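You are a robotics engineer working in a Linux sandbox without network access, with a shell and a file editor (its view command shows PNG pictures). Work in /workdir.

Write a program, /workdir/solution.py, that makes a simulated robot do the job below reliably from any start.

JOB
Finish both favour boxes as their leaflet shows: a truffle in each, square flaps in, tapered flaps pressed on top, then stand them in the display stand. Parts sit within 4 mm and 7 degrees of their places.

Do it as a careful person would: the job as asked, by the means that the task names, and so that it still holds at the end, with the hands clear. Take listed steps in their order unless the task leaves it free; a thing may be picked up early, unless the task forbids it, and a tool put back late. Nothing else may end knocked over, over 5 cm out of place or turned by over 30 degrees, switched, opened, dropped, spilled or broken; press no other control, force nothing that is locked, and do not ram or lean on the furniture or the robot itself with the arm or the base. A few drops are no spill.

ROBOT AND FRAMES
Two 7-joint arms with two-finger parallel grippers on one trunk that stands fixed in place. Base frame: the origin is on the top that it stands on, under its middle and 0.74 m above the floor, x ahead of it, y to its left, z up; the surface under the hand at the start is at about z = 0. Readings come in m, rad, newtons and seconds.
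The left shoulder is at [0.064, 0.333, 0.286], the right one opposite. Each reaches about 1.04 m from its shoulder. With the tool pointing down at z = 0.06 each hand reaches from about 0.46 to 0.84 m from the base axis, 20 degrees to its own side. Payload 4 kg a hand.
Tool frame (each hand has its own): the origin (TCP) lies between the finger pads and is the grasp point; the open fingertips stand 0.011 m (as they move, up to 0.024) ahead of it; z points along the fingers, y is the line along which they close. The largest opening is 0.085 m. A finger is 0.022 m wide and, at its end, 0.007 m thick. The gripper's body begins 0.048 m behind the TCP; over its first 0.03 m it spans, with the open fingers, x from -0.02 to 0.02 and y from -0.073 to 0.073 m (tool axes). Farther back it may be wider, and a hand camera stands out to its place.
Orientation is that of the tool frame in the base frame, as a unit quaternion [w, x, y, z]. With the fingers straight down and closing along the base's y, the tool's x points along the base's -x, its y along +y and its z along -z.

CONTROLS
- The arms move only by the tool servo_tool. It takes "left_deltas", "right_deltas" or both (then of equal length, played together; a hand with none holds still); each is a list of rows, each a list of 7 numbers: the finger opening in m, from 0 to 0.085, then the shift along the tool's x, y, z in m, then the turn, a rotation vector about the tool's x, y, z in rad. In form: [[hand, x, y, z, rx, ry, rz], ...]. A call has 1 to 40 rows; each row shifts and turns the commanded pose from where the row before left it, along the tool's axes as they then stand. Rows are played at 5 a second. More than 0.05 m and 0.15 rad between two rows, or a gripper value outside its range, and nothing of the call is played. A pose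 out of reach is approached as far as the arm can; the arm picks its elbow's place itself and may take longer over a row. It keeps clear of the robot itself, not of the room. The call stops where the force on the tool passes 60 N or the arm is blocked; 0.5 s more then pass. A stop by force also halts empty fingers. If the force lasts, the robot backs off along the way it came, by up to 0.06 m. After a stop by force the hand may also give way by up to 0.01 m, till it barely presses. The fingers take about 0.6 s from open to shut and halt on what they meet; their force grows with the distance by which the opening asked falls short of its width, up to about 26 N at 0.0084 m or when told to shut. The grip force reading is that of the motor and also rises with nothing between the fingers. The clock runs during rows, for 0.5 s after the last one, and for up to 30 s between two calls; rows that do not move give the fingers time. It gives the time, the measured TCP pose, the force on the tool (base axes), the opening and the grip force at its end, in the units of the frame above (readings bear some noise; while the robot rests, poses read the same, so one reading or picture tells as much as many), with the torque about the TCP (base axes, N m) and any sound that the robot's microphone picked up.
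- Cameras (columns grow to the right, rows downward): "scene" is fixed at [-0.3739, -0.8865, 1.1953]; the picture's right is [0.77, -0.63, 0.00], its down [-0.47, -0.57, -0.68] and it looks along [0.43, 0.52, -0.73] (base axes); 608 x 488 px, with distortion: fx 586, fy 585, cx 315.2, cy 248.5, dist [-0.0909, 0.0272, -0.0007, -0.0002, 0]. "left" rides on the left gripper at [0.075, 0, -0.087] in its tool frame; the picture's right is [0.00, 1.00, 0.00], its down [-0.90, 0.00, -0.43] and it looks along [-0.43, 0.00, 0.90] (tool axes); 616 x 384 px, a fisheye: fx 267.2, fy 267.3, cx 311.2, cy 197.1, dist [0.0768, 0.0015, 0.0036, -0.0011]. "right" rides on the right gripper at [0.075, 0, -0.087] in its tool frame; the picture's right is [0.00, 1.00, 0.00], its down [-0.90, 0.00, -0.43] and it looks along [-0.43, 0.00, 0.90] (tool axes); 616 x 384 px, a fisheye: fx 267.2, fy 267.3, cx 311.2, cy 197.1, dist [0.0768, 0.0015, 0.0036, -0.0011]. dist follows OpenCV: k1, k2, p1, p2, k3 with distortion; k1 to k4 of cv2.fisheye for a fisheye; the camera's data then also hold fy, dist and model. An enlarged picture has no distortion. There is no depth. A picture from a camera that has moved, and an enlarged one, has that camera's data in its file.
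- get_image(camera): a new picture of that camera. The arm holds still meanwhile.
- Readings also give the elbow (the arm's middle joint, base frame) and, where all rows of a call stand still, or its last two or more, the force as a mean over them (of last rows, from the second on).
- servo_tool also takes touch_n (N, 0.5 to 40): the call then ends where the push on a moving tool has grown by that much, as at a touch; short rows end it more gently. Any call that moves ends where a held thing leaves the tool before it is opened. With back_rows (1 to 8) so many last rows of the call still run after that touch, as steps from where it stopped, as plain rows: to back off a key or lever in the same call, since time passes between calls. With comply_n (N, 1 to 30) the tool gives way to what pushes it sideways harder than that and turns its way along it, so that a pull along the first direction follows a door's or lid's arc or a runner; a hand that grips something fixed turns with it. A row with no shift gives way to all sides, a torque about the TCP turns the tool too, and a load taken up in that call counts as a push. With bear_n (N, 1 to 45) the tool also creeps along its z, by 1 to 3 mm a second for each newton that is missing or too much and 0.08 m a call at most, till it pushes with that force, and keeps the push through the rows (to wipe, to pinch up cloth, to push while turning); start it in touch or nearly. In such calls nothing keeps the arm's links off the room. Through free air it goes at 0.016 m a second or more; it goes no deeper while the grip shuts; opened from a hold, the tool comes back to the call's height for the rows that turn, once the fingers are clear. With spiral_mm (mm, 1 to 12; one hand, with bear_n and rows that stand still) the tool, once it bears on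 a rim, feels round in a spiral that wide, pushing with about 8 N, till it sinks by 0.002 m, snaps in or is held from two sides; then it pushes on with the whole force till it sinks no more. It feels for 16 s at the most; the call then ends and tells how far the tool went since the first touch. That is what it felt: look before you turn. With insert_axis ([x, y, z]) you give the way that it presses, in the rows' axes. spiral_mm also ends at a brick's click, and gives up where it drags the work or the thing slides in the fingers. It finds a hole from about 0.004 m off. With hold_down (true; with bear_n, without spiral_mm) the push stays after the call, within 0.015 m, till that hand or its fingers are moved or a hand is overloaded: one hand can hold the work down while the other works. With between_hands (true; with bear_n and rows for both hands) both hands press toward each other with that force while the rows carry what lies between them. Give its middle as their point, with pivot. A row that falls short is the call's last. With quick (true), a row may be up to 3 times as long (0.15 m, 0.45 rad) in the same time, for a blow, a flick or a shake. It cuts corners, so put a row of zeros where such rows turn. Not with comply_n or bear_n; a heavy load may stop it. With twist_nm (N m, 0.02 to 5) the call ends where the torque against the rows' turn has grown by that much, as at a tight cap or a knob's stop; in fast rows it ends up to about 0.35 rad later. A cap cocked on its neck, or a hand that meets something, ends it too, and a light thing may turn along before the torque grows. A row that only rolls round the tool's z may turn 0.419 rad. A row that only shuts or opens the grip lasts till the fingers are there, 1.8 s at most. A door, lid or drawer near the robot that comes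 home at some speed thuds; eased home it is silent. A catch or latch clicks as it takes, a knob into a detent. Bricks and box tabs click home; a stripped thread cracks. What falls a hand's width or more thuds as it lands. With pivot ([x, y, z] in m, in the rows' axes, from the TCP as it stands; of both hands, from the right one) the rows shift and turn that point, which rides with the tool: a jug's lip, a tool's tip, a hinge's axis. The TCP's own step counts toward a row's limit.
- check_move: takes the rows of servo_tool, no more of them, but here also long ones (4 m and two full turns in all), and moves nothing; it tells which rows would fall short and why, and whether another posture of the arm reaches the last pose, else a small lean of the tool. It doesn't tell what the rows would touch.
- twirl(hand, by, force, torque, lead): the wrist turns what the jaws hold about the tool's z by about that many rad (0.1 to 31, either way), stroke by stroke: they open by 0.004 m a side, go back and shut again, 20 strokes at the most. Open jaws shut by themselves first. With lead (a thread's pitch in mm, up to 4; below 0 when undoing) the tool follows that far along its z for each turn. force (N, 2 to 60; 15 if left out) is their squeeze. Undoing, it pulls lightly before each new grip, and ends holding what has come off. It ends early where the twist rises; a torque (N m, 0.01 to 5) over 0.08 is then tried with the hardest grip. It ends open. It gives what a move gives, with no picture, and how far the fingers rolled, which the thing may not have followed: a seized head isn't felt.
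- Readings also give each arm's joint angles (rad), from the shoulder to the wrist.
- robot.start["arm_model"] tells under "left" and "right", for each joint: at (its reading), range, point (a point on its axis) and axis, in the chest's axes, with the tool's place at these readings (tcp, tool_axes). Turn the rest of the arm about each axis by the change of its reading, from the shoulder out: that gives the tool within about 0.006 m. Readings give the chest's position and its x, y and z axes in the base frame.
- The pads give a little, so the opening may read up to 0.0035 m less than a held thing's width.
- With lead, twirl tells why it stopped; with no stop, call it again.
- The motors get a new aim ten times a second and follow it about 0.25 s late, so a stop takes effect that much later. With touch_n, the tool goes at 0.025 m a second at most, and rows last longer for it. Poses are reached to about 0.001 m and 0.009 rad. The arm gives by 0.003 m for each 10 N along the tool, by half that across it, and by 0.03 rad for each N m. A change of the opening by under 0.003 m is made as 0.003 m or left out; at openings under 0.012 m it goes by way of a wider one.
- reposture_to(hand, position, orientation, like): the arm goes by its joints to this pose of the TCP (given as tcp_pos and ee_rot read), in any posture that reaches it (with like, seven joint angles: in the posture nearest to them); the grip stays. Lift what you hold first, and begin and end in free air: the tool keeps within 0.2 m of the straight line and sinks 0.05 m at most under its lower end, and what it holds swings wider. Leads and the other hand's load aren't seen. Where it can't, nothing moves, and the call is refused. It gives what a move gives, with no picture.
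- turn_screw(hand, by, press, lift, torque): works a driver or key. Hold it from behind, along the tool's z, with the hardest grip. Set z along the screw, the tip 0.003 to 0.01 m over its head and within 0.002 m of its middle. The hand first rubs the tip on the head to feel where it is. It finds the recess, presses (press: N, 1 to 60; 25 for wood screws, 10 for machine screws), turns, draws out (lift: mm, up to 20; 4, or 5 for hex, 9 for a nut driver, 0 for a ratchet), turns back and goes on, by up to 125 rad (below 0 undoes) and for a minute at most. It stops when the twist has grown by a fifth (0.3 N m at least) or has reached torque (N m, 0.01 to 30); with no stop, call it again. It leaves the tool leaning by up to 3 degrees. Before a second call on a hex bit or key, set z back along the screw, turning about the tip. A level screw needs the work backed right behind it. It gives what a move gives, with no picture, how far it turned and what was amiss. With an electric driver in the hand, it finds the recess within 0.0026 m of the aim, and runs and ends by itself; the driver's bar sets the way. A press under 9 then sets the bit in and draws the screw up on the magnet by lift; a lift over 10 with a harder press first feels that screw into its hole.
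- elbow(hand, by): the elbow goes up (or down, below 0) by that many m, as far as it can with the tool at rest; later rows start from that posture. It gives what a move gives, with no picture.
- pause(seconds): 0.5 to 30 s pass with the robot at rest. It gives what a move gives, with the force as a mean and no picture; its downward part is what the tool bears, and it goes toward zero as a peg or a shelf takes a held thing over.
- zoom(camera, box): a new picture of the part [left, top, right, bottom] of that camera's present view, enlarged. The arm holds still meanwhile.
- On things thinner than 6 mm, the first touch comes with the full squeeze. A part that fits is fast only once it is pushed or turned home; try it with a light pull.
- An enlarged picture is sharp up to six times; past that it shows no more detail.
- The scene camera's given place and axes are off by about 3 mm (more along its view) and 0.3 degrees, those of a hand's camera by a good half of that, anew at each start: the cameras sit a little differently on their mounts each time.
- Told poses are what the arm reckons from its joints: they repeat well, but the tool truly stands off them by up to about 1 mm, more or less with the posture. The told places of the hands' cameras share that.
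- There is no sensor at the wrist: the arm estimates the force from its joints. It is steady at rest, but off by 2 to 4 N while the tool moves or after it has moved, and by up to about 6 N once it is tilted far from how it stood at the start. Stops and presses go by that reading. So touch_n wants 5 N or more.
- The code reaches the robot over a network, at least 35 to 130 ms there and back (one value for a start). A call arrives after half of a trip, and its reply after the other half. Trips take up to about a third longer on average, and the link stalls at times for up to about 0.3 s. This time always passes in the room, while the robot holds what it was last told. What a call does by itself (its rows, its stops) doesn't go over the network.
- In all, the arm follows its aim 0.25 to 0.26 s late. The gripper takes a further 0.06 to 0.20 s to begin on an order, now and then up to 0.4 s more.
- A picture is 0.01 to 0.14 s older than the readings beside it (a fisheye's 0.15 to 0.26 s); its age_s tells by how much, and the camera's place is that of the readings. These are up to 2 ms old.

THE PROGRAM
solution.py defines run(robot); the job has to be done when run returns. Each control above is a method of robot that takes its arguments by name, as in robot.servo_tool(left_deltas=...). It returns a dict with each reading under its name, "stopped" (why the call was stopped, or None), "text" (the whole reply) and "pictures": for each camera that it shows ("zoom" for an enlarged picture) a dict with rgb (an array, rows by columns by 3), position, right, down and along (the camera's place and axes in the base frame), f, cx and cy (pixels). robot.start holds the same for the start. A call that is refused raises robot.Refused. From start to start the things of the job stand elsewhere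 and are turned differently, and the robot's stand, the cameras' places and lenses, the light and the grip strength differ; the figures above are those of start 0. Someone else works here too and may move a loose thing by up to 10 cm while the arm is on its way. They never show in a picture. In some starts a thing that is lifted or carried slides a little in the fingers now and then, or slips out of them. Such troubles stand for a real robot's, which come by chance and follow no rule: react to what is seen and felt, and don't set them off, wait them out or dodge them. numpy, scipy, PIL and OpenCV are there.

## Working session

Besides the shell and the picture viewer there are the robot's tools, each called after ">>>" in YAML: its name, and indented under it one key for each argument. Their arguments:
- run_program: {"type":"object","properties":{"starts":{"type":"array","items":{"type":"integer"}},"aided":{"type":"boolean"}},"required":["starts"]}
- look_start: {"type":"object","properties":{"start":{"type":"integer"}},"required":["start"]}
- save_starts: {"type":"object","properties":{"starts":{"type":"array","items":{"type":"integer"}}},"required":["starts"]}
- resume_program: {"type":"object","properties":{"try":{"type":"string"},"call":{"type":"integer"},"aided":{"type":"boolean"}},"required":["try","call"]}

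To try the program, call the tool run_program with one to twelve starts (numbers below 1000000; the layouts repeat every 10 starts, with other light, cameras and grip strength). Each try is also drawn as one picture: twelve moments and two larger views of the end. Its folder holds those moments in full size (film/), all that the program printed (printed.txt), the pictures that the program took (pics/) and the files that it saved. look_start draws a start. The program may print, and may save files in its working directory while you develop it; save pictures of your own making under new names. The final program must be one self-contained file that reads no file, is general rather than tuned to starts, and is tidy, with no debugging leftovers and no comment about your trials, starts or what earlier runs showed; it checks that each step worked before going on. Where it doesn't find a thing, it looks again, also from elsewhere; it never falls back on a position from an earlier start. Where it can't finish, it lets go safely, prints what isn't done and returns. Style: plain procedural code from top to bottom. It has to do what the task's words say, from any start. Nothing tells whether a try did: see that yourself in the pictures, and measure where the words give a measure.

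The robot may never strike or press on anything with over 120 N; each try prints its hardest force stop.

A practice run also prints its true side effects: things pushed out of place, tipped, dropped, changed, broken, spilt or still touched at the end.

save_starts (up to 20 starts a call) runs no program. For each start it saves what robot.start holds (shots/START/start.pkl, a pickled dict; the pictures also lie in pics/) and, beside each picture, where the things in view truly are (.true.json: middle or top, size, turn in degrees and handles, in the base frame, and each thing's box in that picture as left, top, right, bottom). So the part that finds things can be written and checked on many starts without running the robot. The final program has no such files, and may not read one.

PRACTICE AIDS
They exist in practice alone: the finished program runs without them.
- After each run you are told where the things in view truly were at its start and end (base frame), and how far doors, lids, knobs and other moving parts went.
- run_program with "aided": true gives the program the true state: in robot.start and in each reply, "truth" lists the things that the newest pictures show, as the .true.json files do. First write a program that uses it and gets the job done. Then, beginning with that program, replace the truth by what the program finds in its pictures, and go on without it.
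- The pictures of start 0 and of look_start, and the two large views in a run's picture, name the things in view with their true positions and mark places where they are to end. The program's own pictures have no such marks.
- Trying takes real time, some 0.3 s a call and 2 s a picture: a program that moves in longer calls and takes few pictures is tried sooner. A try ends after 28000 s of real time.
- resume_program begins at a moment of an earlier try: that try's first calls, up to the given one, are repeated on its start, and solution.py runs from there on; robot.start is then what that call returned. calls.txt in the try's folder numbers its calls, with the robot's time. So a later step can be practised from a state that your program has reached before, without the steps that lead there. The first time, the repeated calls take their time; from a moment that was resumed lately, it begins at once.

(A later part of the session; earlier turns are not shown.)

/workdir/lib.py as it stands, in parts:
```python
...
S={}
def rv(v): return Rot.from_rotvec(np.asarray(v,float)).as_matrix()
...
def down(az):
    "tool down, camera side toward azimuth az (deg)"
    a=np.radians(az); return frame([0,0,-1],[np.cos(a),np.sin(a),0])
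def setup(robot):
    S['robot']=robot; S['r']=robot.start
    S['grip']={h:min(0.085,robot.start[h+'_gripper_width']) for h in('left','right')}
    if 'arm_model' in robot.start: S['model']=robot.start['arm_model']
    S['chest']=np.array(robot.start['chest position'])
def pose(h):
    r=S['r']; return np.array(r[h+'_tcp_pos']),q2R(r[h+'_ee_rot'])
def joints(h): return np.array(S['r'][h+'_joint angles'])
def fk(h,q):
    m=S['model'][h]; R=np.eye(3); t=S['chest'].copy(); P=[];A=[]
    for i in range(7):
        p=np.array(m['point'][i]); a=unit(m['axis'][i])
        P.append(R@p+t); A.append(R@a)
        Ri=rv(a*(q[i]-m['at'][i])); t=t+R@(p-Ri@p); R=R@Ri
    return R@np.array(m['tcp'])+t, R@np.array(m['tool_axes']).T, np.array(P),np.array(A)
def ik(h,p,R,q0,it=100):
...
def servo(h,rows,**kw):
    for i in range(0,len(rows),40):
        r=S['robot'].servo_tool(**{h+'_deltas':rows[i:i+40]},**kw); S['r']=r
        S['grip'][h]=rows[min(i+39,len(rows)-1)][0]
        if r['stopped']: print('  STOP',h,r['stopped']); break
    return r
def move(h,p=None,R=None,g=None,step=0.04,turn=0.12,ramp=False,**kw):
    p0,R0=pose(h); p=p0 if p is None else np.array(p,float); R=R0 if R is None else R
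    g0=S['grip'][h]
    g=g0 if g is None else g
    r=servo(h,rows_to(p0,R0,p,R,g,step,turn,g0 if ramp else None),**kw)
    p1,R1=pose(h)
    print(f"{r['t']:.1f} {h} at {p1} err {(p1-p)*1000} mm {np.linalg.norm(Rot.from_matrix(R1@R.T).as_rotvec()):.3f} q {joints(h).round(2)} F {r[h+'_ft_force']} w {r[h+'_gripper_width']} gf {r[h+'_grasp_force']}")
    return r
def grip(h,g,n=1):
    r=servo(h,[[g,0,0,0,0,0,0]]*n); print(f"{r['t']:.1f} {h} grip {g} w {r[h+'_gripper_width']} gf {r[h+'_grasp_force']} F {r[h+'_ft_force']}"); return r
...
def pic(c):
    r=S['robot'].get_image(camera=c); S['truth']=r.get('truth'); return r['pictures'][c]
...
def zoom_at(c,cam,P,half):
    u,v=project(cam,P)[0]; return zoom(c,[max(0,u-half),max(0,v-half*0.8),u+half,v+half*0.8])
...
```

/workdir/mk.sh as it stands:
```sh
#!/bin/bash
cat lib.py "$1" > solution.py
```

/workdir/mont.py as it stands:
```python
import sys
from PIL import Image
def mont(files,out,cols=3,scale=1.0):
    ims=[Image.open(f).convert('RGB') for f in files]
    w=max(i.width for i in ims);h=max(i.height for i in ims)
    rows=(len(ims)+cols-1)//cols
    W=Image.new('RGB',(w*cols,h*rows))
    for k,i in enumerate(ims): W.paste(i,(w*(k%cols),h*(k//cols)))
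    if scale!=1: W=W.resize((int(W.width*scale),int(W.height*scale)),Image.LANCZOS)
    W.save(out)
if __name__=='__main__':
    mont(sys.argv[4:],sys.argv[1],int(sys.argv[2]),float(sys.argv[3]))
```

View /workdir/pics/m.png

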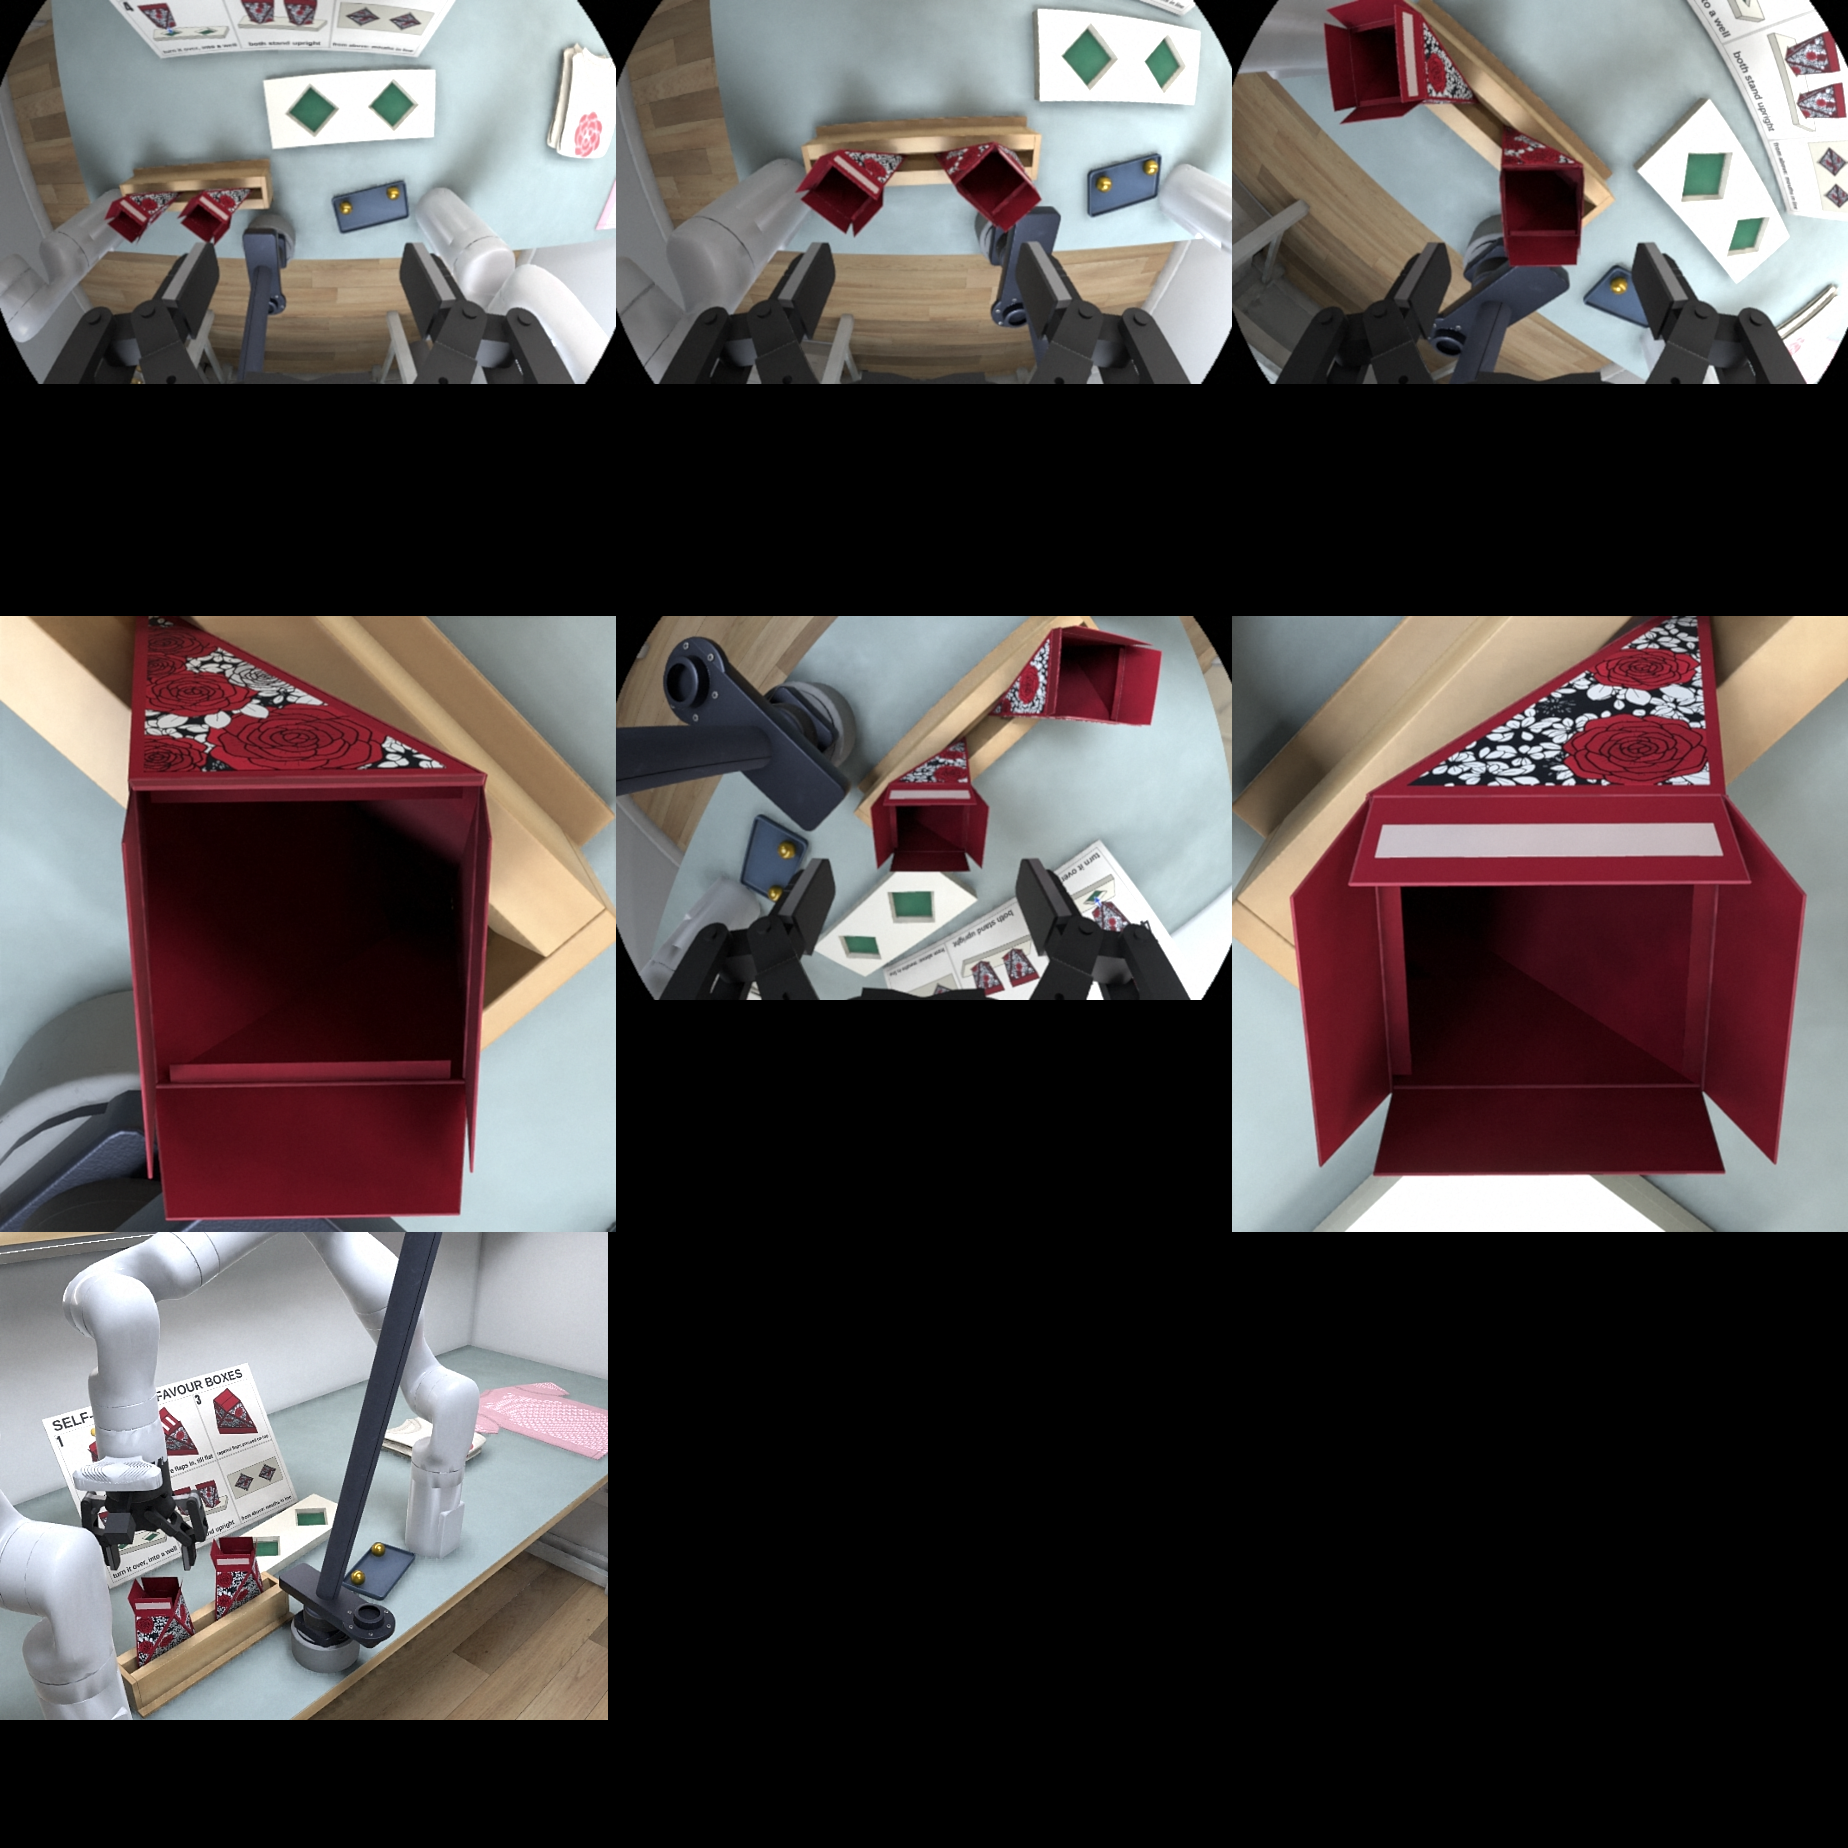

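```bash
cd /workdir; cat >> lib.py <<'EOF'
def tip(w): return 0.011+np.sqrt(0.0575**2-(w/2-0.0055)**2)-0.044
def boxtop(which):
    t=S['truth']
    P=np.array([x['pivot'] for x in t if 'flap' in x['name'] and x['name'].startswith(which)])
    a=[x['axis'] for x in t if x['name']==which+' favour box front square flap'][0]
    return P.mean(0),np.degrees(np.arctan2(a[1],a[0]))
def fl(which,r=None):
    t=(r or S['r'])['truth']
    print('     ',{x['name'].replace(which+' favour box ','').replace(' flap',''):x['now'] for x in sorted(t,key=lambda x:x['name'][::-1]) if 'flap' in x['name'] and x['name'].startswith(which)},np.mean([x['pivot'] for x in t if 'flap' in x['name'] and x['name'].startswith(which)],0),(r or S['r']).get('sound',''))
def szoom(P,half=45):
    return zoom_at('scene',S['robot'].start['pictures']['scene'] if 'scene' not in S else S['scene'],P,half)
EOF
cat > e2.py <<'EOF'
def run(robot):
    setup(robot)
    move('left',[0.33,0.0,0.38],down(-150))
    move('left',[0.32,0.42,0.38],down(-90))
    move('right',[0.33,-0.3,0.38],down(-90))
    move('right',[0.22,-0.08,0.36],down(0))
    move('right',[0.12,0.063,0.20],down(47))
    pic('right')
    c,a=boxtop('second'); print(c,a)
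    R=down(a)
    def go(w,z,**k):
        move('right',[c[0],c[1],z+tip(w)],R,g=w,ramp=True,step=0.002 if z<0.14 else 0.02,**k); fl('second')
    go(0.062,0.17); go(0.062,0.141); go(0.062,0.135)
    for w in (0.054,0.048,0.042,0.037): go(w,0.135)
    szoom(c)
    for z in (0.133,0.132,0.131,0.130): go(0.037,z)
    szoom(c)
    go(0.037,0.135); go(0.037,0.141); go(0.062,0.141); go(0.062,0.175)
    szoom(c)
    for i in range(3):
        S['r']=robot.pause(seconds=3); fl('second')
    print('\n'*3)
EOF
./mk.sh e2.py
```

```text
(no output)
```

>>> run_program:
  starts: [1]
  aided: true

```text
start 1: the program ran to its end; ended at 42 s after 27 calls; force stops 0; side effects: none; picture: runs/005_start1/film.png
truly, at the start (base frame, m): display stand middle [0.25, -0.147, 0.011], turned -85.0 degrees; favour box middle [0.113, 0.193, 0.07], turned -88.0 degrees; wrapped truffle middle [0.07, -0.144, 0.015], turned 148.0 degrees; favour box middle [0.118, 0.063, 0.07], turned -88.0 degrees; wrapped truffle middle [0.099, -0.229, 0.015], turned 109.0 degrees; favour box leaflet middle [0.436, -0.043, 0.133], turned -91.0 degrees; second favour box back square flap middle [0.137, 0.047, 0.143], turned to 6.0 degrees (shut 90.0, open 6.0); second favour box back tapered flap middle [0.139, 0.084, 0.143], turned to -15.0 degrees (shut 90.0, open -15.0); second favour box front tapered flap middle [0.101, 0.042, 0.144], turned to -16.0 degrees (shut 90.0, open -16.0); second favour box front square flap middle [0.103, 0.079, 0.144], turned to 5.0 degrees (shut 90.0, open 5.0); first favour box back square flap middle [0.132, 0.177, 0.143], turned to 6.0 degrees (shut 90.0, open 6.0); first favour box back tapered flap middle [0.134, 0.214, 0.143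], turned to -15.0 degrees (shut 90.0, open -15.0); first favour box front tapered flap middle [0.095, 0.172, 0.144], turned to -16.0 degrees (shut 90.0, open -16.0); folded cream t-shirt middle [0.312, -0.655, 0.031], turned -89.0 degrees; first favour box front square flap middle [0.097, 0.209, 0.144], turned to 5.0 degrees (shut 90.0, open 5.0); folded cream t-shirt middle [0.315, -0.651, 0.01], turned -91.0 degrees
truly, at the end (base frame, m): display stand middle [0.25, -0.147, 0.011], turned -85.0 degrees; favour box middle [0.113, 0.193, 0.07], turned -88.0 degrees; wrapped truffle middle [0.07, -0.144, 0.015], turned 148.0 degrees; favour box middle [0.119, 0.061, 0.07], turned -88.0 degrees; wrapped truffle middle [0.099, -0.229, 0.015], turned 109.0 degrees; second favour box front tapered flap middle [0.102, 0.04, 0.144], turned to -16.0 degrees (shut 90.0, open -16.0); second favour box back tapered flap middle [0.141, 0.082, 0.143], turned to -15.0 degrees (shut 90.0, open -15.0); second favour box front square flap middle [0.113, 0.069, 0.131], turned to 89.3 degrees (shut 90.0, open 5.0); second favour box back square flap middle [0.13, 0.053, 0.131], turned to 89.2 degrees (shut 90.0, open 6.0); first favour box front tapered flap middle [0.096, 0.172, 0.144], turned to -16.0 degrees (shut 90.0, open -16.0); first favour box back square flap middle [0.132, 0.177, 0.143], turned to 6.0 degrees (shut 90.0, open 6.0); first favour box front square flap middle [0.098, 0.209, 0.144], turned to 5.0 degrees (shut 90.0, open 5.0); first favour box back tapered flap middle [0.134, 0.214, 0.143], turned to -15.0 degrees (shut 90.0, open -15.0); box cradle middle [0.114, 0.128, 0.029], turned -88.0 degrees; truffle tray middle [0.066, -0.194, 0.006], turned -75.0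 degrees; favour box leaflet middle [0.436, -0.043, 0.133], turned -91.0 degrees
truly, parts that move: second favour box back square flap turns from 90 (shut) to 6 (open) degrees: 6 at the start, 6 to 90.7 on the way, 89.2 at the end; second favour box back tapered flap turns from 90 (shut) to -15 (open) degrees: -15 at the start, -15 to -15 on the way, -15 at the end; second favour box front tapered flap turns from 90 (shut) to -16 (open) degrees: -16 at the start, -16 to -16 on the way, -16 at the end; second favour box front square flap turns from 90 (shut) to 5 (open) degrees: 5 at the start, 5 to 91 on the way, 89.3 at the end; first favour box back square flap turns from 90 (shut) to 6 (open) degrees: 6 at the start, 6 to 6 on the way, 6 at the end; first favour box back tapered flap turns from 90 (shut) to -15 (open) degrees: -15 at the start, -15 to -15 on the way, -15 at the end; first favour box front tapered flap turns from 90 (shut) to -16 (open) degrees: -16 at the start, -16 to -16 on the way, -16 at the end; first favour box front square flap turns from 90 (shut) to 5 (open) degrees: 5 at the start, 5 to 5 on the way, 5 at the end
 0.4   0.15  1.9  -0.08  0.85 -0.51] F [0.6, -0.2, 0.2] w 0.0375 gf 0.6
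      {'back tapered': -15.0, 'front tapered': -16.0, 'back square': 67.7, 'front square': 49.2} [0.1202 0.0615 0.131 ] 
24.8 right at [0.1205 0.063  0.1553] err [ 0.5    -0.25    0.2888] mm 0.008 q [ 1.54  0.4   0.16  1.91 -0.07  0.84 -0.52] F [1.0, 0.7, -0.4] w 0.0375 gf 0.5
      {'back tapered': -15.0, 'front tapered': -16.0, 'back square': 71.0, 'front square': 74.7} [0.121  0.0615 0.131 ] 
25.6 right at [0.1201 0.0632 0.1544] err [ 0.1    -0.05    0.3888] mm 0.008 q [ 1.54  0.4   0.16  1.91 -0.07  0.84 -0.52] F [0.3, 0.0, 0.7] w 0.0375 gf 0.1
      {'back tapered': -15.0, 'front tapered': -16.0, 'back square': 79.1, 'front square': 90.6} [0.121  0.0615 0.131 ] 
26.5 right at [0.1199 0.0634 0.1538] err [-0.1     0.15    0.7888] mm 0.012 q [ 1.52  0.4   0.15  1.91 -0.09  0.84 -0.49] F [-0.2, -0.9, 0.9] w 0.0375 gf 0.7
      {'back tapered': -15.0, 'front tapered': -16.0, 'back square': 90.7, 'front square': 91.0} [0.1202 0.0615 0.131 ] 
27.9 right at [0.1197 0.063  0.1562] err [-0.3    -0.25   -1.8112] mm 0.005 q [ 1.53  0.39  0.15  1.9  -0.08  0.85 -0.51] F [0.3, 0.1, -2.2] w 0.0375 gf 0.1
      {'back tapered': -15.0, 'front tapered': -16.0, 'back square': 89.2, 'front square': 89.3} [0.121  0.0612 0.131 ] 
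28.7 right at [0.1202 0.0636 0.1642] err [0.2    0.35   0.1888] mm 0.005 q [ 1.53  0.38  0.16  1.89 -0.07  0.87 -0.52] F [0.6, 0.4, -1.8] w 0.0375 gf 0.1
      {'back tapered': -15.0, 'front tapered': -16.0, 'back square': 89.2, 'front square': 89.3} [0.121  0.0612 0.131 ] 
30.1 right at [0.1196 0.0629 0.1596] err [-0.4    -0.35    0.0636] mm 0.005 q [ 1.53  0.39  0.15  1.9  -0.07  0.86 -0.52] F [1.4, 0.2, -0.7] w 0.0625 gf 0.1
      {'back tapered': -15.0, 'front tapered': -16.0, 'back square': 89.2, 'front square': 89.3} [0.121  0.0612 0.131 ] 
31.1 right at [0.1204 0.0639 0.1941] err [0.4    0.65   0.5636] mm 0.004 q [ 1.53  0.34  0.15  1.84 -0.06  0.96 -0.52] F [1.0, 1.5, -2.0] w 0.0625 gf 0.0
      {'back tapered': -15.0, 'front tapered': -16.0, 'back square': 89.2, 'front square': 89.3} [0.121  0.0612 0.131 ] 
      {'back tapered': -15.0, 'front tapered': -16.0, 'back square': 89.2, 'front square': 89.3} [0.121  0.0612 0.131 ] 
      {'back tapered': -15.0, 'front tapered': -16.0, 'back square': 89.2, 'front square': 89.3} [0.121  0.0612 0.131 ] 
      {'back tapered': -15.0, 'front tapered': -16.0, 'back square': 89.2, 'front square': 89.3} [0.121  0.0612 0.131 ]
```

```bash
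cd /workdir; sed -n 6,24p runs/005_start1/printed.txt | cut -c1-170;  python3 mont.py pics/m.png 3 0.7 $(ls runs/005_start1/pics/*zoom.png)
```

```text
[0.12   0.0633 0.131 ] 47.41950921665634
15.3 right at [0.1207 0.0632 0.1887] err [ 0.7    -0.05    0.1636] mm 0.008 q [ 1.54  0.34  0.17  1.86 -0.07  0.94 -0.52] F [0.4, 0.5, -0.8] w 0.062 gf 0.1
      {'back tapered': -15.0, 'front tapered': -16.0, 'back square': 6.0, 'front square': 5.0} [0.12   0.0633 0.131 ] 
16.4 right at [0.1198 0.0634 0.16  ] err [-0.2     0.15    0.4636] mm 0.005 q [ 1.54  0.39  0.16  1.9  -0.08  0.86 -0.51] F [1.4, 1.1, -0.8] w 0.0625 gf 0.1
      {'back tapered': -15.0, 'front tapered': -16.0, 'back square': 6.0, 'front square': 5.0} [0.12   0.0633 0.131 ] 
17.8 right at [0.1195 0.063  0.1533] err [-0.5    -0.25   -0.2364] mm 0.003 q [ 1.53  0.4   0.16  1.91 -0.08  0.84 -0.51] F [2.6, 1.2, -1.8] w 0.062 gf 0.1
      {'back tapered': -15.0, 'front tapered': -16.0, 'back square': 6.0, 'front square': 5.0} [0.12   0.0633 0.131 ] 
18.9 right at [0.1208 0.0635 0.1558] err [0.8    0.25   0.4708] mm 0.004 q [ 1.53  0.4   0.16  1.9  -0.08  0.85 -0.5 ] F [2.1, 0.2, -2.0] w 0.0545 gf 0.2
      {'back tapered': -15.0, 'front tapered': -16.0, 'back square': 6.0, 'front square': 5.0} [0.12   0.0633 0.131 ] 
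20.2 right at [0.1201 0.0635 0.1556] err [ 0.1     0.25   -0.8426] mm 0.007 q [ 1.54  0.39  0.16  1.91 -0.08  0.84 -0.51] F [1.0, 0.3, -1.3] w 0.0485 gf 0.1
      {'back tapered': -15.0, 'front tapered': -16.0, 'back square': 7.9, 'front square': 9.6} [0.12  0.063 0.131] 
21.6 right at [0.12   0.0631 0.1583] err [ 0.     -0.15    0.9285] mm 0.007 q [ 1.53  0.39  0.16  1.9  -0.08  0.86 -0.51] F [0.4, 0.7, 0.5] w 0.0425 gf 0.0
      {'back tapered': -15.0, 'front tapered': -16.0, 'back square': 30.8, 'front square': 25.2} [0.12   0.0617 0.131 ] 
22.9 right at [0.1201 0.063  0.1572] err [ 0.1    -0.25   -0.8112] mm 0.004 q [ 1.53  0.39  0.16  1.9  -0.08  0.85 -0.5 ] F [0.4, -0.1, 0.4] w 0.0375 gf 0.1
      {'back tapered': -15.0, 'front tapered': -16.0, 'back square': 58.8, 'front square': 45.6} [0.121 0.061 0.131] 
23.9 right at [0.1192 0.0637 0.1562] err [-0.8     0.45    0.1888] mm 0.004 q [ 1.53  0.4   0.15  1.9  -0.08  0.85 -0.51] F [0.6, -0.2, 0.2] w 0.0375 gf 0.6
      {'back tapered': -15.0, 'front tapered': -16.0, 'back square': 67.7, 'front square': 49.2} [0.1202 0.0615 0.131 ] 
24.8 right at [0.1205 0.063  0.1553] err [ 0.5    -0.25    0.2888] mm 0.008 q [ 1.54  0.4   0.16  1.91 -0.07  0.84 -0.52] F [1.0, 0.7, -0.4] w 0.0375 gf 0.5
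      {'back tapered': -15.0, 'front tapered': -16.0, 'back square': 71.0, 'front square': 74.7} [0.121  0.0615 0.131 ] 
```

View /workdir/pics/m.png

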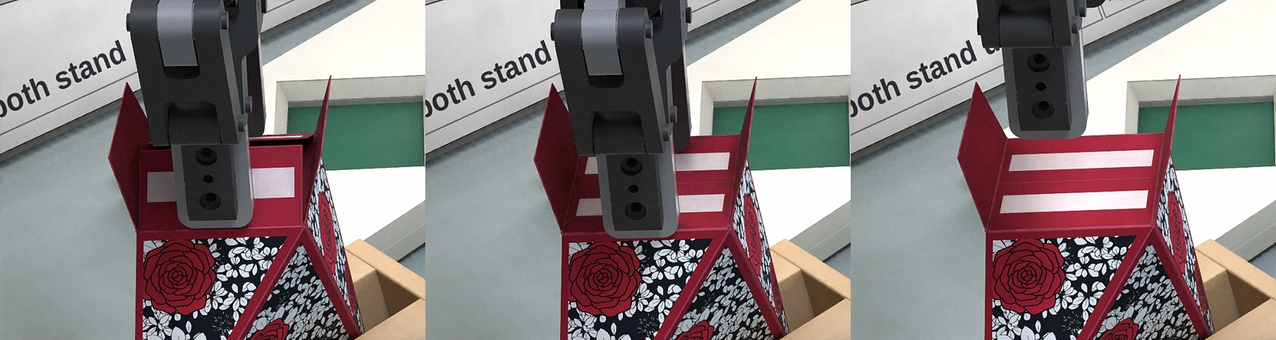

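```bash
cd /workdir; python3 - <<'EOF'
s=open('lib.py').read()
s=s.replace("""    S['chest']=np.array(robot.start['chest position'])
""","""    S['chest']=np.array(robot.start['chest position'])
    S['cmd']={h:pose(h) for h in('left','right')}
""")
s=s.replace("""        if r['stopped']: print('  STOP',h,r['stopped']); break
""","""        p,R=S['cmd'][h]
        for row in rows[i:i+40]: p=p+R@np.array(row[1:4]); R=R@rv(row[4:])
        S['cmd'][h]=(p,R)
        if r['stopped']: print('  STOP',h,r['stopped']); S['cmd'][h]=pose(h); break
""")
s=s.replace("p0,R0=pose(h); p=p0","p0,R0=S['cmd'][h]; p=p0")
s=s.replace("S['r']=r\n    print(f\"{r['t']:.1f} {h} repost","S['r']=r; S['cmd'][h]=pose(h)\n    print(f\"{r['t']:.1f} {h} repost")
s=s.replace("""    print(f"{r['t']:.1f} {h} at {p1} err {(p1-p)*1000} mm {np.linalg.norm(Rot.from_matrix(R1@R.T).as_rotvec()):.3f} q {joints(h).round(2)} F {r[h+'_ft_force']} w {r[h+'_gripper_width']} gf {r[h+'_grasp_force']}")""",
"""    print(f"{r['t']:.1f} {h[0]} {p1} e{((p1-p)*1000).round(1)} {np.linalg.norm(Rot.from_matrix(R1@R.T).as_rotvec()):.3f} F{r[h+'_ft_force']} w {r[h+'_gripper_width']} gf {r[h+'_grasp_force']}",joints(h).round(1) if S.get('q') else '',*extra(r))""")
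s=s.replace("""    print('     ',{x['name'].replace(which+' favour box ','').replace(' flap',''):x['now'] for x""","""    print('     ',[x['now'] for x""").replace("x['name'].startswith(which)},np.mean","x['name'].startswith(which)],np.mean")
s+="""def extra(r):
    return [l for l in r['text'].split('\\n') if not l.startswith(('t:','left_','right_','chest','right joints','left joints'))]
def end(): print('.'+' '*1900+'.')
"""
open('lib.py','w').write(s)
EOF
cat > e3.py <<'EOF'
def run(robot):
    setup(robot)
    S['scene']=pic('scene')
    c,a=boxtop('second'); print(c,a)
    R=down(a-90)
    def go(w,z,**k):
        move('right',[c[0],c[1],z+tip(w)],R,g=w,ramp=True,step=0.002 if z<0.14 else 0.02,**k); fl('second')
    go(0.078,0.175); go(0.078,0.141); go(0.078,0.136)
    for w in (0.054,0.040,0.030,0.022,0.014): go(w,0.136)
    szoom(c)
    for z in (0.134,0.133,0.132): go(0.014,z)
    go(0.014,0.137)
    for z in (0.131,0.130): go(0.014,z)
    go(0.014,0.137)
    for z in (0.131,0.129,0.128): go(0.014,z)
    szoom(c)
    go(0.014,0.137); go(0.014,0.175)
    szoom(c)
    for i in range(2):
        S['r']=robot.pause(seconds=10); fl('second')
    end()
EOF
./mk.sh e3.py; tail -8 runs/005_start1/calls.txt | cut -c1-150
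```

```text
20 27.9 s servo_tool
21 28.7 s servo_tool
22 30.1 s servo_tool
23 31.1 s servo_tool
24 31.3 s zoom
25 35.0 s pause
26 38.6 s pause
27 42.2 s pause
```

>>> resume_program:
  try: "005_start1"
  call: 27
  aided: true

```text
start 1: the program ran to its end; ended at 95 s after 26 calls; force stops 0; side effects: none; picture: runs/006_start1/film.png
truly, at the start (base frame, m): display stand middle [0.25, -0.147, 0.011], turned -85.0 degrees; favour box middle [0.113, 0.193, 0.07], turned -88.0 degrees; wrapped truffle middle [0.07, -0.144, 0.015], turned 148.0 degrees; favour box middle [0.118, 0.063, 0.07], turned -88.0 degrees; wrapped truffle middle [0.099, -0.229, 0.015], turned 109.0 degrees; favour box leaflet middle [0.436, -0.043, 0.133], turned -91.0 degrees; second favour box back square flap middle [0.137, 0.047, 0.143], turned to 6.0 degrees (shut 90.0, open 6.0); second favour box back tapered flap middle [0.139, 0.084, 0.143], turned to -15.0 degrees (shut 90.0, open -15.0); second favour box front tapered flap middle [0.101, 0.042, 0.144], turned to -16.0 degrees (shut 90.0, open -16.0); second favour box front square flap middle [0.103, 0.079, 0.144], turned to 5.0 degrees (shut 90.0, open 5.0); first favour box back square flap middle [0.132, 0.177, 0.143], turned to 6.0 degrees (shut 90.0, open 6.0); first favour box back tapered flap middle [0.134, 0.214, 0.143], turned to -15.0 degrees (shut 90.0, open -15.0); first favour box front tapered flap middle [0.095, 0.172, 0.144], turned to -16.0 degrees (shut 90.0, open -16.0); folded cream t-shirt middle [0.312, -0.655, 0.031], turned -89.0 degrees; first favour box front square flap middle [0.097, 0.209, 0.144], turned to 5.0 degrees (shut 90.0, open 5.0); folded cream t-shirt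 middle [0.315, -0.651, 0.01], turned -91.0 degrees
truly, at the end (base frame, m): display stand middle [0.25, -0.147, 0.011], turned -85.0 degrees; favour box middle [0.113, 0.193, 0.07], turned -88.0 degrees; wrapped truffle middle [0.07, -0.144, 0.015], turned 148.0 degrees; favour box middle [0.119, 0.062, 0.07], turned -88.0 degrees; wrapped truffle middle [0.099, -0.229, 0.015], turned 109.0 degrees; second favour box front tapered flap middle [0.113, 0.053, 0.132], turned to 89.6 degrees (shut 90.0, open -16.0); second favour box back tapered flap middle [0.129, 0.072, 0.131], turned to 89.6 degrees (shut 90.0, open -15.0); second favour box back square flap middle [0.129, 0.055, 0.131], turned to 89.7 degrees (shut 90.0, open 6.0); second favour box front square flap middle [0.112, 0.07, 0.131], turned to 89.7 degrees (shut 90.0, open 5.0); first favour box front tapered flap middle [0.096, 0.172, 0.144], turned to -16.0 degrees (shut 90.0, open -16.0); first favour box back square flap middle [0.132, 0.177, 0.143], turned to 6.0 degrees (shut 90.0, open 6.0); first favour box front square flap middle [0.098, 0.209, 0.144], turned to 5.0 degrees (shut 90.0, open 5.0); first favour box back tapered flap middle [0.134, 0.214, 0.143], turned to -15.0 degrees (shut 90.0, open -15.0); box cradle middle [0.114, 0.128, 0.029], turned -88.0 degrees; truffle tray middle [0.066, -0.194, 0.006], turned -75.0 degrees; favour box leaflet middle [0.436, -0.043, 0.133], turned -91.0 degrees
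truly, parts that move: second favour box back square flap turns from 90 (shut) to 6 (open) degrees: 6 at the start, 6 to 91 on the way, 89.7 at the end; second favour box back tapered flap turns from 90 (shut) to -15 (open) degrees: -15 at the start, -15 to 90.3 on the way, 89.6 at the end; second favour box front tapered flap turns from 90 (shut) to -16 (open) degrees: -16 at the start, -16 to 90.5 on the way, 89.6 at the end; second favour box front square flap turns from 90 (shut) to 5 (open) degrees: 5 at the start, 5 to 91 on the way, 89.7 at the end; first favour box back square flap turns from 90 (shut) to 6 (open) degrees: 6 at the start, 6 to 6 on the way, 6 at the end; first favour box back tapered flap turns from 90 (shut) to -15 (open) degrees: -15 at the start, -15 to -15 on the way, -15 at the end; first favour box front tapered flap turns from 90 (shut) to -16 (open) degrees: -16 at the start, -16 to -16 on the way, -16 at the end; first favour box front square flap turns from 90 (shut) to 5 (open) degrees: 5 at the start, 5 to 5 on the way, 5 at the end
2 
      [89.9, 90.5, 91.0, 91.0] [0.121  0.0625 0.131 ] 
70.3 r [0.121  0.0618 0.1554] e[0.  0.6 2.9] 0.009 F[0.3, -0.2, 5.8] w 0.0135 gf 0.1 
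      [90.3, 90.5, 91.0, 91.0] [0.121  0.063  0.1308] 
72.2 r [0.1209 0.0608 0.1621] e[-0.1 -0.4  0.6] 0.004 F[0.9, 1.1, -1.5] w 0.0135 gf 0.1 
      [89.6, 89.6, 89.7, 89.7] [0.121  0.0625 0.131 ] 
73.3 r [0.1216 0.0608 0.2002] e[ 0.6 -0.4  0.7] 0.005 F[0.6, 1.0, -1.4] w 0.0135 gf 0.0 
      [89.6, 89.6, 89.7, 89.7] [0.121  0.0625 0.131 ] 
      [89.6, 89.6, 89.7, 89.7] [0.121  0.0625 0.131 ] 
      [89.6, 89.6, 89.7, 89.7] [0.121  0.0625 0.131 ] 
.                                                                                                                                                                                                                                                                                                                                                                                                                                                                                                                                                                                                                                                                                                                                                                                                                                                                                                                                                                                                                                                                                                                                                                                                                                                                                                                                                                                                                                                                                                                                                                                                                                                                                                                                                                                                                                                                                                                                                                            .
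```

```bash
cd /workdir; head -40 runs/006_start1/printed.txt | cut -c1-170 | paste - - | sed 's/  */ /g';  python3 mont.py pics/m.png 3 0.7 $(ls runs/006_start1/pics/*zoom.png | tail -3)
```

```text
[0.121 0.0612 0.131 ] 47.41950921665634	45.8 r [0.1208 0.0604 0.1898] e[-0.2 -0.8 1.1] 0.004 F[-0.5, -0.4, -0.9] w 0.0775 gf 0.1 
 [-15.0, -16.0, 89.2, 89.3] [0.121 0.0612 0.131 ] 	46.9 r [0.1214 0.0611 0.1549] e[ 0.4 -0.1 0.2] 0.005 F[0.6, 1.3, -0.5] w 0.0775 gf 0.0 
 [-15.0, -16.0, 89.2, 89.3] [0.121 0.0612 0.131 ] 	48.2 r [0.1214 0.061 0.1501] e[ 0.4 -0.3 0.4] 0.005 F[1.3, 1.1, 0.5] w 0.0775 gf 0.1 
 [-15.0, -16.0, 89.2, 89.3] [0.121 0.0612 0.131 ] 	49.6 r [0.1211 0.0609 0.1565] e[ 0.1 -0.3 0.2] 0.005 F[1.5, 1.5, 0.4] w 0.0535 gf 0.1 
 [-4.0, -5.0, 89.1, 89.3] [0.1207 0.0615 0.131 ] 	51.1 r [0.1212 0.0605 0.1595] e[ 0.2 -0.8 0.9] 0.005 F[1.5, 1.2, 0.4] w 0.04 gf 0.2 
 [42.8, 29.5, 89.1, 89.2] [0.121 0.0625 0.131 ] 	52.5 r [0.1212 0.0604 0.1605] e[ 0.2 -0.8 0.8] 0.005 F[1.0, 1.9, 0.1] w 0.03 gf 0.4 
 [61.7, 52.1, 89.1, 89.2] [0.122 0.063 0.131] 	58.2 r [0.1212 0.0604 0.1607] e[ 0.2 -0.8 0.5] 0.005 F[1.1, 2.2, 0.3] w 0.02 gf 0.3 
 [71.4, 67.2, 89.2, 89.2] [0.1217 0.0633 0.131 ] 	59.2 r [0.1212 0.0603 0.1608] e[ 0.2 -0.9 0.3] 0.005 F[1.1, 2.1, 0.2] w 0.0135 gf 0.5 
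 [74.3, 71.8, 89.2, 89.2] [0.121 0.063 0.131] 	60.5 r [0.1212 0.0608 0.1588] e[ 0.2 -0.4 0.3] 0.005 F[0.4, 2.1, 0.6] w 0.0135 gf 0.1 
 [80.7, 80.3, 89.3, 89.3] [0.121 0.063 0.131] 	61.4 r [0.1213 0.0606 0.1574] e[ 0.3 -0.6 -0.1] 0.005 F[0.5, 2.1, 0.3] w 0.0135 gf 0.0 heard: click, click
 [89.6, 89.6, 89.7, 89.7] [0.1212 0.063 0.131 ] 	62.2 r [0.1212 0.061 0.1566] e[ 0.2 -0.3 0.1] 0.005 F[0.4, 2.1, 0.8] w 0.0135 gf 0.0 
 [89.6, 89.6, 89.7, 89.7] [0.1212 0.063 0.131 ] 	63.5 r [0.121 0.0608 0.1619] e[ 0. -0.4 0.4] 0.005 F[1.4, 1.6, 0.5] w 0.0135 gf 0.0 
 [89.6, 89.6, 89.7, 89.7] [0.1212 0.063 0.131 ] 	64.7 r [0.1212 0.0615 0.1563] e[0.2 0.3 0.8] 0.005 F[2.2, 0.8, 3.3] w 0.0135 gf 0.1 
 [89.6, 90.2, 90.0, 90.0] [0.1212 0.063 0.131 ] 	65.6 r [0.1211 0.0615 0.156 ] e[0.1 0.3 1.5] 0.005 F[2.2, 0.8, 4.6] w 0.0135 gf 0.2 
 [89.6, 90.4, 90.7, 90.7] [0.121 0.0628 0.131 ] 	67.0 r [0.1208 0.0605 0.1618] e[-0.2 -0.8 0.3] 0.005 F[1.3, 1.2, 0.2] w 0.0135 gf 0.0 
 [89.6, 89.6, 89.7, 89.7] [0.121 0.0625 0.131 ] 	68.5 r [0.1217 0.0613 0.1563] e[0.7 0.1 0.8] 0.005 F[0.4, 0.5, 0.2] w 0.0135 gf 0.1 
 [89.6, 90.0, 89.8, 89.8] [0.121 0.0625 0.131 ] 	69.5 r [0.1211 0.0615 0.1556] e[0.1 0.3 2.1] 0.007 F[0.3, 0.2, 3.8] w 0.0135 gf 0.2 
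 [89.9, 90.5, 91.0, 91.0] [0.121 0.0625 0.131 ] 	70.3 r [0.121 0.0618 0.1554] e[0. 0.6 2.9] 0.009 F[0.3, -0.2, 5.8] w 0.0135 gf 0.1 
 [90.3, 90.5, 91.0, 91.0] [0.121 0.063 0.1308] 	72.2 r [0.1209 0.0608 0.1621] e[-0.1 -0.4 0.6] 0.004 F[0.9, 1.1, -1.5] w 0.0135 gf 0.1 
 [89.6, 89.6, 89.7, 89.7] [0.121 0.0625 0.131 ] 	73.3 r [0.1216 0.0608 0.2002] e[ 0.6 -0.4 0.7] 0.005 F[0.6, 1.0, -1.4] w 0.0135 gf 0.0 
```

View /workdir/pics/m.png

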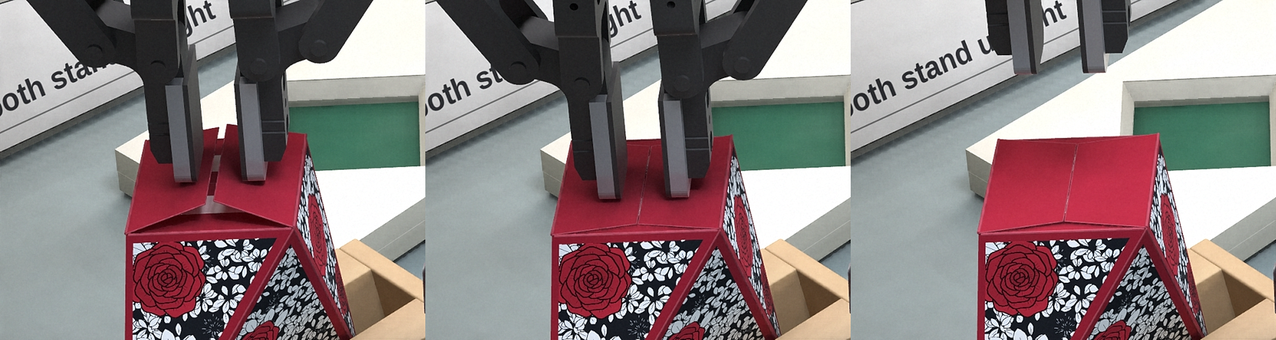

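```bash
cd /workdir; python3 - <<'EOF'
s=open('lib.py').read()
s=s.replace("def end(): print('.'+' '*1900+'.')\n","")
s=s.replace("S={}\n","""S={}
import builtins
def print(*a,**k):
    with open('log.txt','a') as f: builtins.print(*a,file=f)
""",1)
open('lib.py','w').write(s)
EOF
cat > t2.py <<'EOF'
from lib import *
from builtins import print
import pickle,json
class Rb: pass
rb=Rb(); rb.start=pickle.load(open('shots/1/start.pkl','rb')); setup(rb)
def path(h,q,wps):
    for p1,R1 in wps:
        p0,R0,_,_=fk(h,q); w=Rot.from_matrix(R0.T@R1).as_rotvec(); oks=[]
        for s in np.linspace(0,1,21)[1:]:
            q,ok=ik(h,p0+(np.array(p1)-p0)*s,R0@rv(w*s),q); oks.append(ok)
        print(h,np.round(p1,2),q.round(2),sum(oks),'elbow',fk(h,q)[2][3].round(2))
    return q
X=rv([np.pi/2,0,0])
for H in ([0.24,0.0,0.5],[0.3,0,0.42]):
  H=np.array(H)
  for az,q7 in((47,-.5),(-43,-2.1),(137,1.05)):
    print(az)
    path('right',np.array([1.53,.4,.15,1.9,-.08,.85,q7]),[([.12,.06,.14],down(az)),([.12,.06,.26],down(az)),([.24,0,.3],down(az)),(H-[0,.05,0],X@down(az))])
  path('left',np.array([.0,0,0,1.7,0,1.5,1.5]),[([.3,.4,.38],down(-90)),(H+[0,.15,0],X.T@down(-90)),(H+[0,.06,0],X.T@down(-90)),([.24,0,.3],down(-90)),([.21,-.33,.25],down(-90)),([.21,-.33,.135],down(-90))])
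EOF
python3 t2.py
```

```text
47
right [0.12 0.06 0.14] [ 1.53  0.42  0.15  1.94 -0.09  0.79 -0.51] 20 elbow [ 0.07 -0.16  0.67]
right [0.12 0.06 0.26] [ 1.55  0.25  0.17  1.73 -0.05  1.17 -0.55] 20 elbow [ 0.07 -0.22  0.69]
right [0.24 0.   0.3 ] [ 1.3   0.18  0.28  1.69 -0.05  1.28 -0.19] 20 elbow [ 0.09 -0.26  0.7 ]
right [ 0.24 -0.05  0.5 ] [ 1.78 -0.92  0.94  2.43 -1.26  0.39  1.24] 20 elbow [ 0.14 -0.65  0.54]
-43
right [0.12 0.06 0.14] [ 1.52  0.42  0.15  1.94 -0.08  0.79 -2.08] 20 elbow [ 0.07 -0.16  0.67]
right [0.12 0.06 0.26] [ 1.54  0.25  0.16  1.73 -0.04  1.17 -2.12] 20 elbow [ 0.07 -0.22  0.69]
right [0.24 0.   0.3 ] [ 1.3   0.18  0.28  1.69 -0.05  1.28 -1.76] 20 elbow [ 0.09 -0.26  0.7 ]
right [ 0.24 -0.05  0.5 ] [ 1.76 -0.9   0.95  2.43 -1.27  0.41 -0.31] 20 elbow [ 0.13 -0.65  0.55]
137
right [0.12 0.06 0.14] [ 1.52  0.42  0.15  1.94 -0.08  0.79  1.06] 20 elbow [ 0.07 -0.16  0.67]
right [0.12 0.06 0.26] [ 1.54  0.25  0.16  1.73 -0.04  1.17  1.02] 20 elbow [ 0.07 -0.22  0.69]
right [0.24 0.   0.3 ] [ 1.3   0.18  0.28  1.69 -0.05  1.28  1.38] 20 elbow [ 0.09 -0.26  0.7 ]
right [ 0.24 -0.05  0.5 ] [ 1.77 -0.91  0.95  2.43 -1.27  0.4   2.83] 20 elbow [ 0.13 -0.65  0.55]
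left [0.3  0.4  0.38] [-0.11 -0.16  0.15  1.77  0.02  1.53  1.82] 20 elbow [-0.01  0.33  0.7 ]
left [0.24 0.15 0.5 ] [-0.16 -0.06  0.45  2.34 -1.13  2.    2.38] 20 elbow [0.04 0.33 0.71]
left [0.24 0.06 0.5 ] [ 0.02 -0.14  0.21  2.41 -1.43  1.7   2.28] 20 elbow [0.   0.34 0.7 ]
left [0.24 0.   0.3 ] [ 0.41  0.28 -0.85  1.66  0.21  1.3   0.28] 20 elbow [0.16 0.29 0.69]
left [ 0.21 -0.33  0.25] [ 1.29  1.12 -0.62  0.22  0.57  1.84  0.15] 20 elbow [ 0.17 -0.03  0.47]
left [ 0.21 -0.33  0.14] [ 1.18  1.12 -0.63  0.65  0.56  1.47  0.02] 20 elbow [ 0.21 -0.02  0.47]
47
right [0.12 0.06 0.14] [ 1.53  0.42  0.15  1.94 -0.09  0.79 -0.51] 20 elbow [ 0.07 -0.16  0.67]
right [0.12 0.06 0.26] [ 1.55  0.25  0.17  1.73 -0.05  1.17 -0.55] 20 elbow [ 0.07 -0.22  0.69]
right [0.24 0.   0.3 ] [ 1.3   0.18  0.28  1.69 -0.05  1.28 -0.19] 20 elbow [ 0.09 -0.26  0.7 ]
right [ 0.3  -0.05  0.42] [ 0.77  0.35  1.14  2.45 -1.42  2.01  1.95] 20 elbow [ 0.18 -0.23  0.68]
-43
right [0.12 0.06 0.14] [ 1.52  0.42  0.15  1.94 -0.08  0.79 -2.08] 20 elbow [ 0.07 -0.16  0.67]
right [0.12 0.06 0.26] [ 1.54  0.25  0.16  1.73 -0.04  1.17 -2.12] 20 elbow [ 0.07 -0.22  0.69]
right [0.24 0.   0.3 ] [ 1.3   0.18  0.28  1.69 -0.05  1.28 -1.76] 20 elbow [ 0.09 -0.26  0.7 ]
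right [ 0.3  -0.05  0.42] [ 0.77  0.35  1.14  2.45 -1.42  2.01  0.37] 20 elbow [ 0.18 -0.23  0.68]
137
right [0.12 0.06 0.14] [ 1.52  0.42  0.15  1.94 -0.08  0.79  1.06] 20 elbow [ 0.07 -0.16  0.67]
right [0.12 0.06 0.26] [ 1.54  0.25  0.16  1.73 -0.04  1.17  1.02] 20 elbow [ 0.07 -0.22  0.69]
right [0.24 0.   0.3 ] [ 1.3   0.18  0.28  1.69 -0.05  1.28  1.38] 20 elbow [ 0.09 -0.26  0.7 ]
right [ 0.3  -0.05  0.42] [ 2.05 -1.17  1.28  2.45 -1.1   0.23  3.02] 20 elbow [ 0.25 -0.67  0.46]
left [0.3  0.4  0.38] [-0.11 -0.16  0.15  1.77  0.02  1.53  1.82] 20 elbow [-0.01  0.33  0.7 ]
left [0.3  0.15 0.42] [-0.2   0.28  0.36  2.35 -1.12  1.91  2.71] 20 elbow [0.17 0.36 0.69]
left [0.3  0.06 0.42] [ 0.03  0.22  0.23  2.43 -1.42  1.71  2.66] 20 elbow [0.15 0.33 0.7 ]
left [0.24 0.   0.3 ] [ 0.63  0.22 -0.55  1.67  0.12  1.29  0.37] 20 elbow [0.14 0.28 0.7 ]
left [ 0.21 -0.33  0.25] [ 1.3   1.11 -0.42  0.22  0.39  1.83  0.17] 20 elbow [ 0.16 -0.03  0.48]
left [ 0.21 -0.33  0.14] [ 1.23  1.09 -0.44  0.66  0.39  1.44  0.08] 20 elbow [ 0.19 -0.02  0.48]
```

```bash
cd /workdir; tail -4 runs/006_start1/calls.txt; cat >> lib.py <<'EOF'
def boxes():
    print('    boxes',[(x['centre'],x['yaw'],x['tilt']) for x in S['r']['truth'] if x['name']=='favour box'])
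EOF
cat > e4.py <<'EOF'
def run(robot):
    setup(robot); S['q']=1
    S['scene']=pic('scene')
    c,a=boxtop('second'); print(c,a)
    R=down(a-90)
    move('right',[c[0],c[1],0.17],R,g=0.075)
    move('right',[c[0],c[1],0.128],R,g=0.075,step=0.015); boxes()
    for w in (0.06,0.056,0.052,0.048):
        grip('right',w,2); boxes()
    szoom(c,60)
    move('right',[c[0],c[1],0.15],R,step=0.01); boxes()
    move('right',[c[0],c[1],0.26],R,step=0.03); boxes()
    szoom([c[0],c[1],0.21],80)
    pic('right')
    X=rv([np.pi/2,0,0]); H=np.array([0.28,0.02,0.44])
    move('right',[0.28,-0.05,0.36],R); boxes()
    move('right',H-[0,0.05,0],X@R); boxes()
    move('left',H+[0,0.20,0],X.T@down(-90),g=0.05); boxes()
    pic('scene'); pic('left'); pic('right')
    move('left',H+[0,0.11,0],X.T@down(-90),g=0.05); boxes()
    pic('left')
EOF
./mk.sh e4.py
```

```text
50 73.3 s servo_tool
51 73.4 s zoom
52 84.1 s pause
53 94.7 s pause
```

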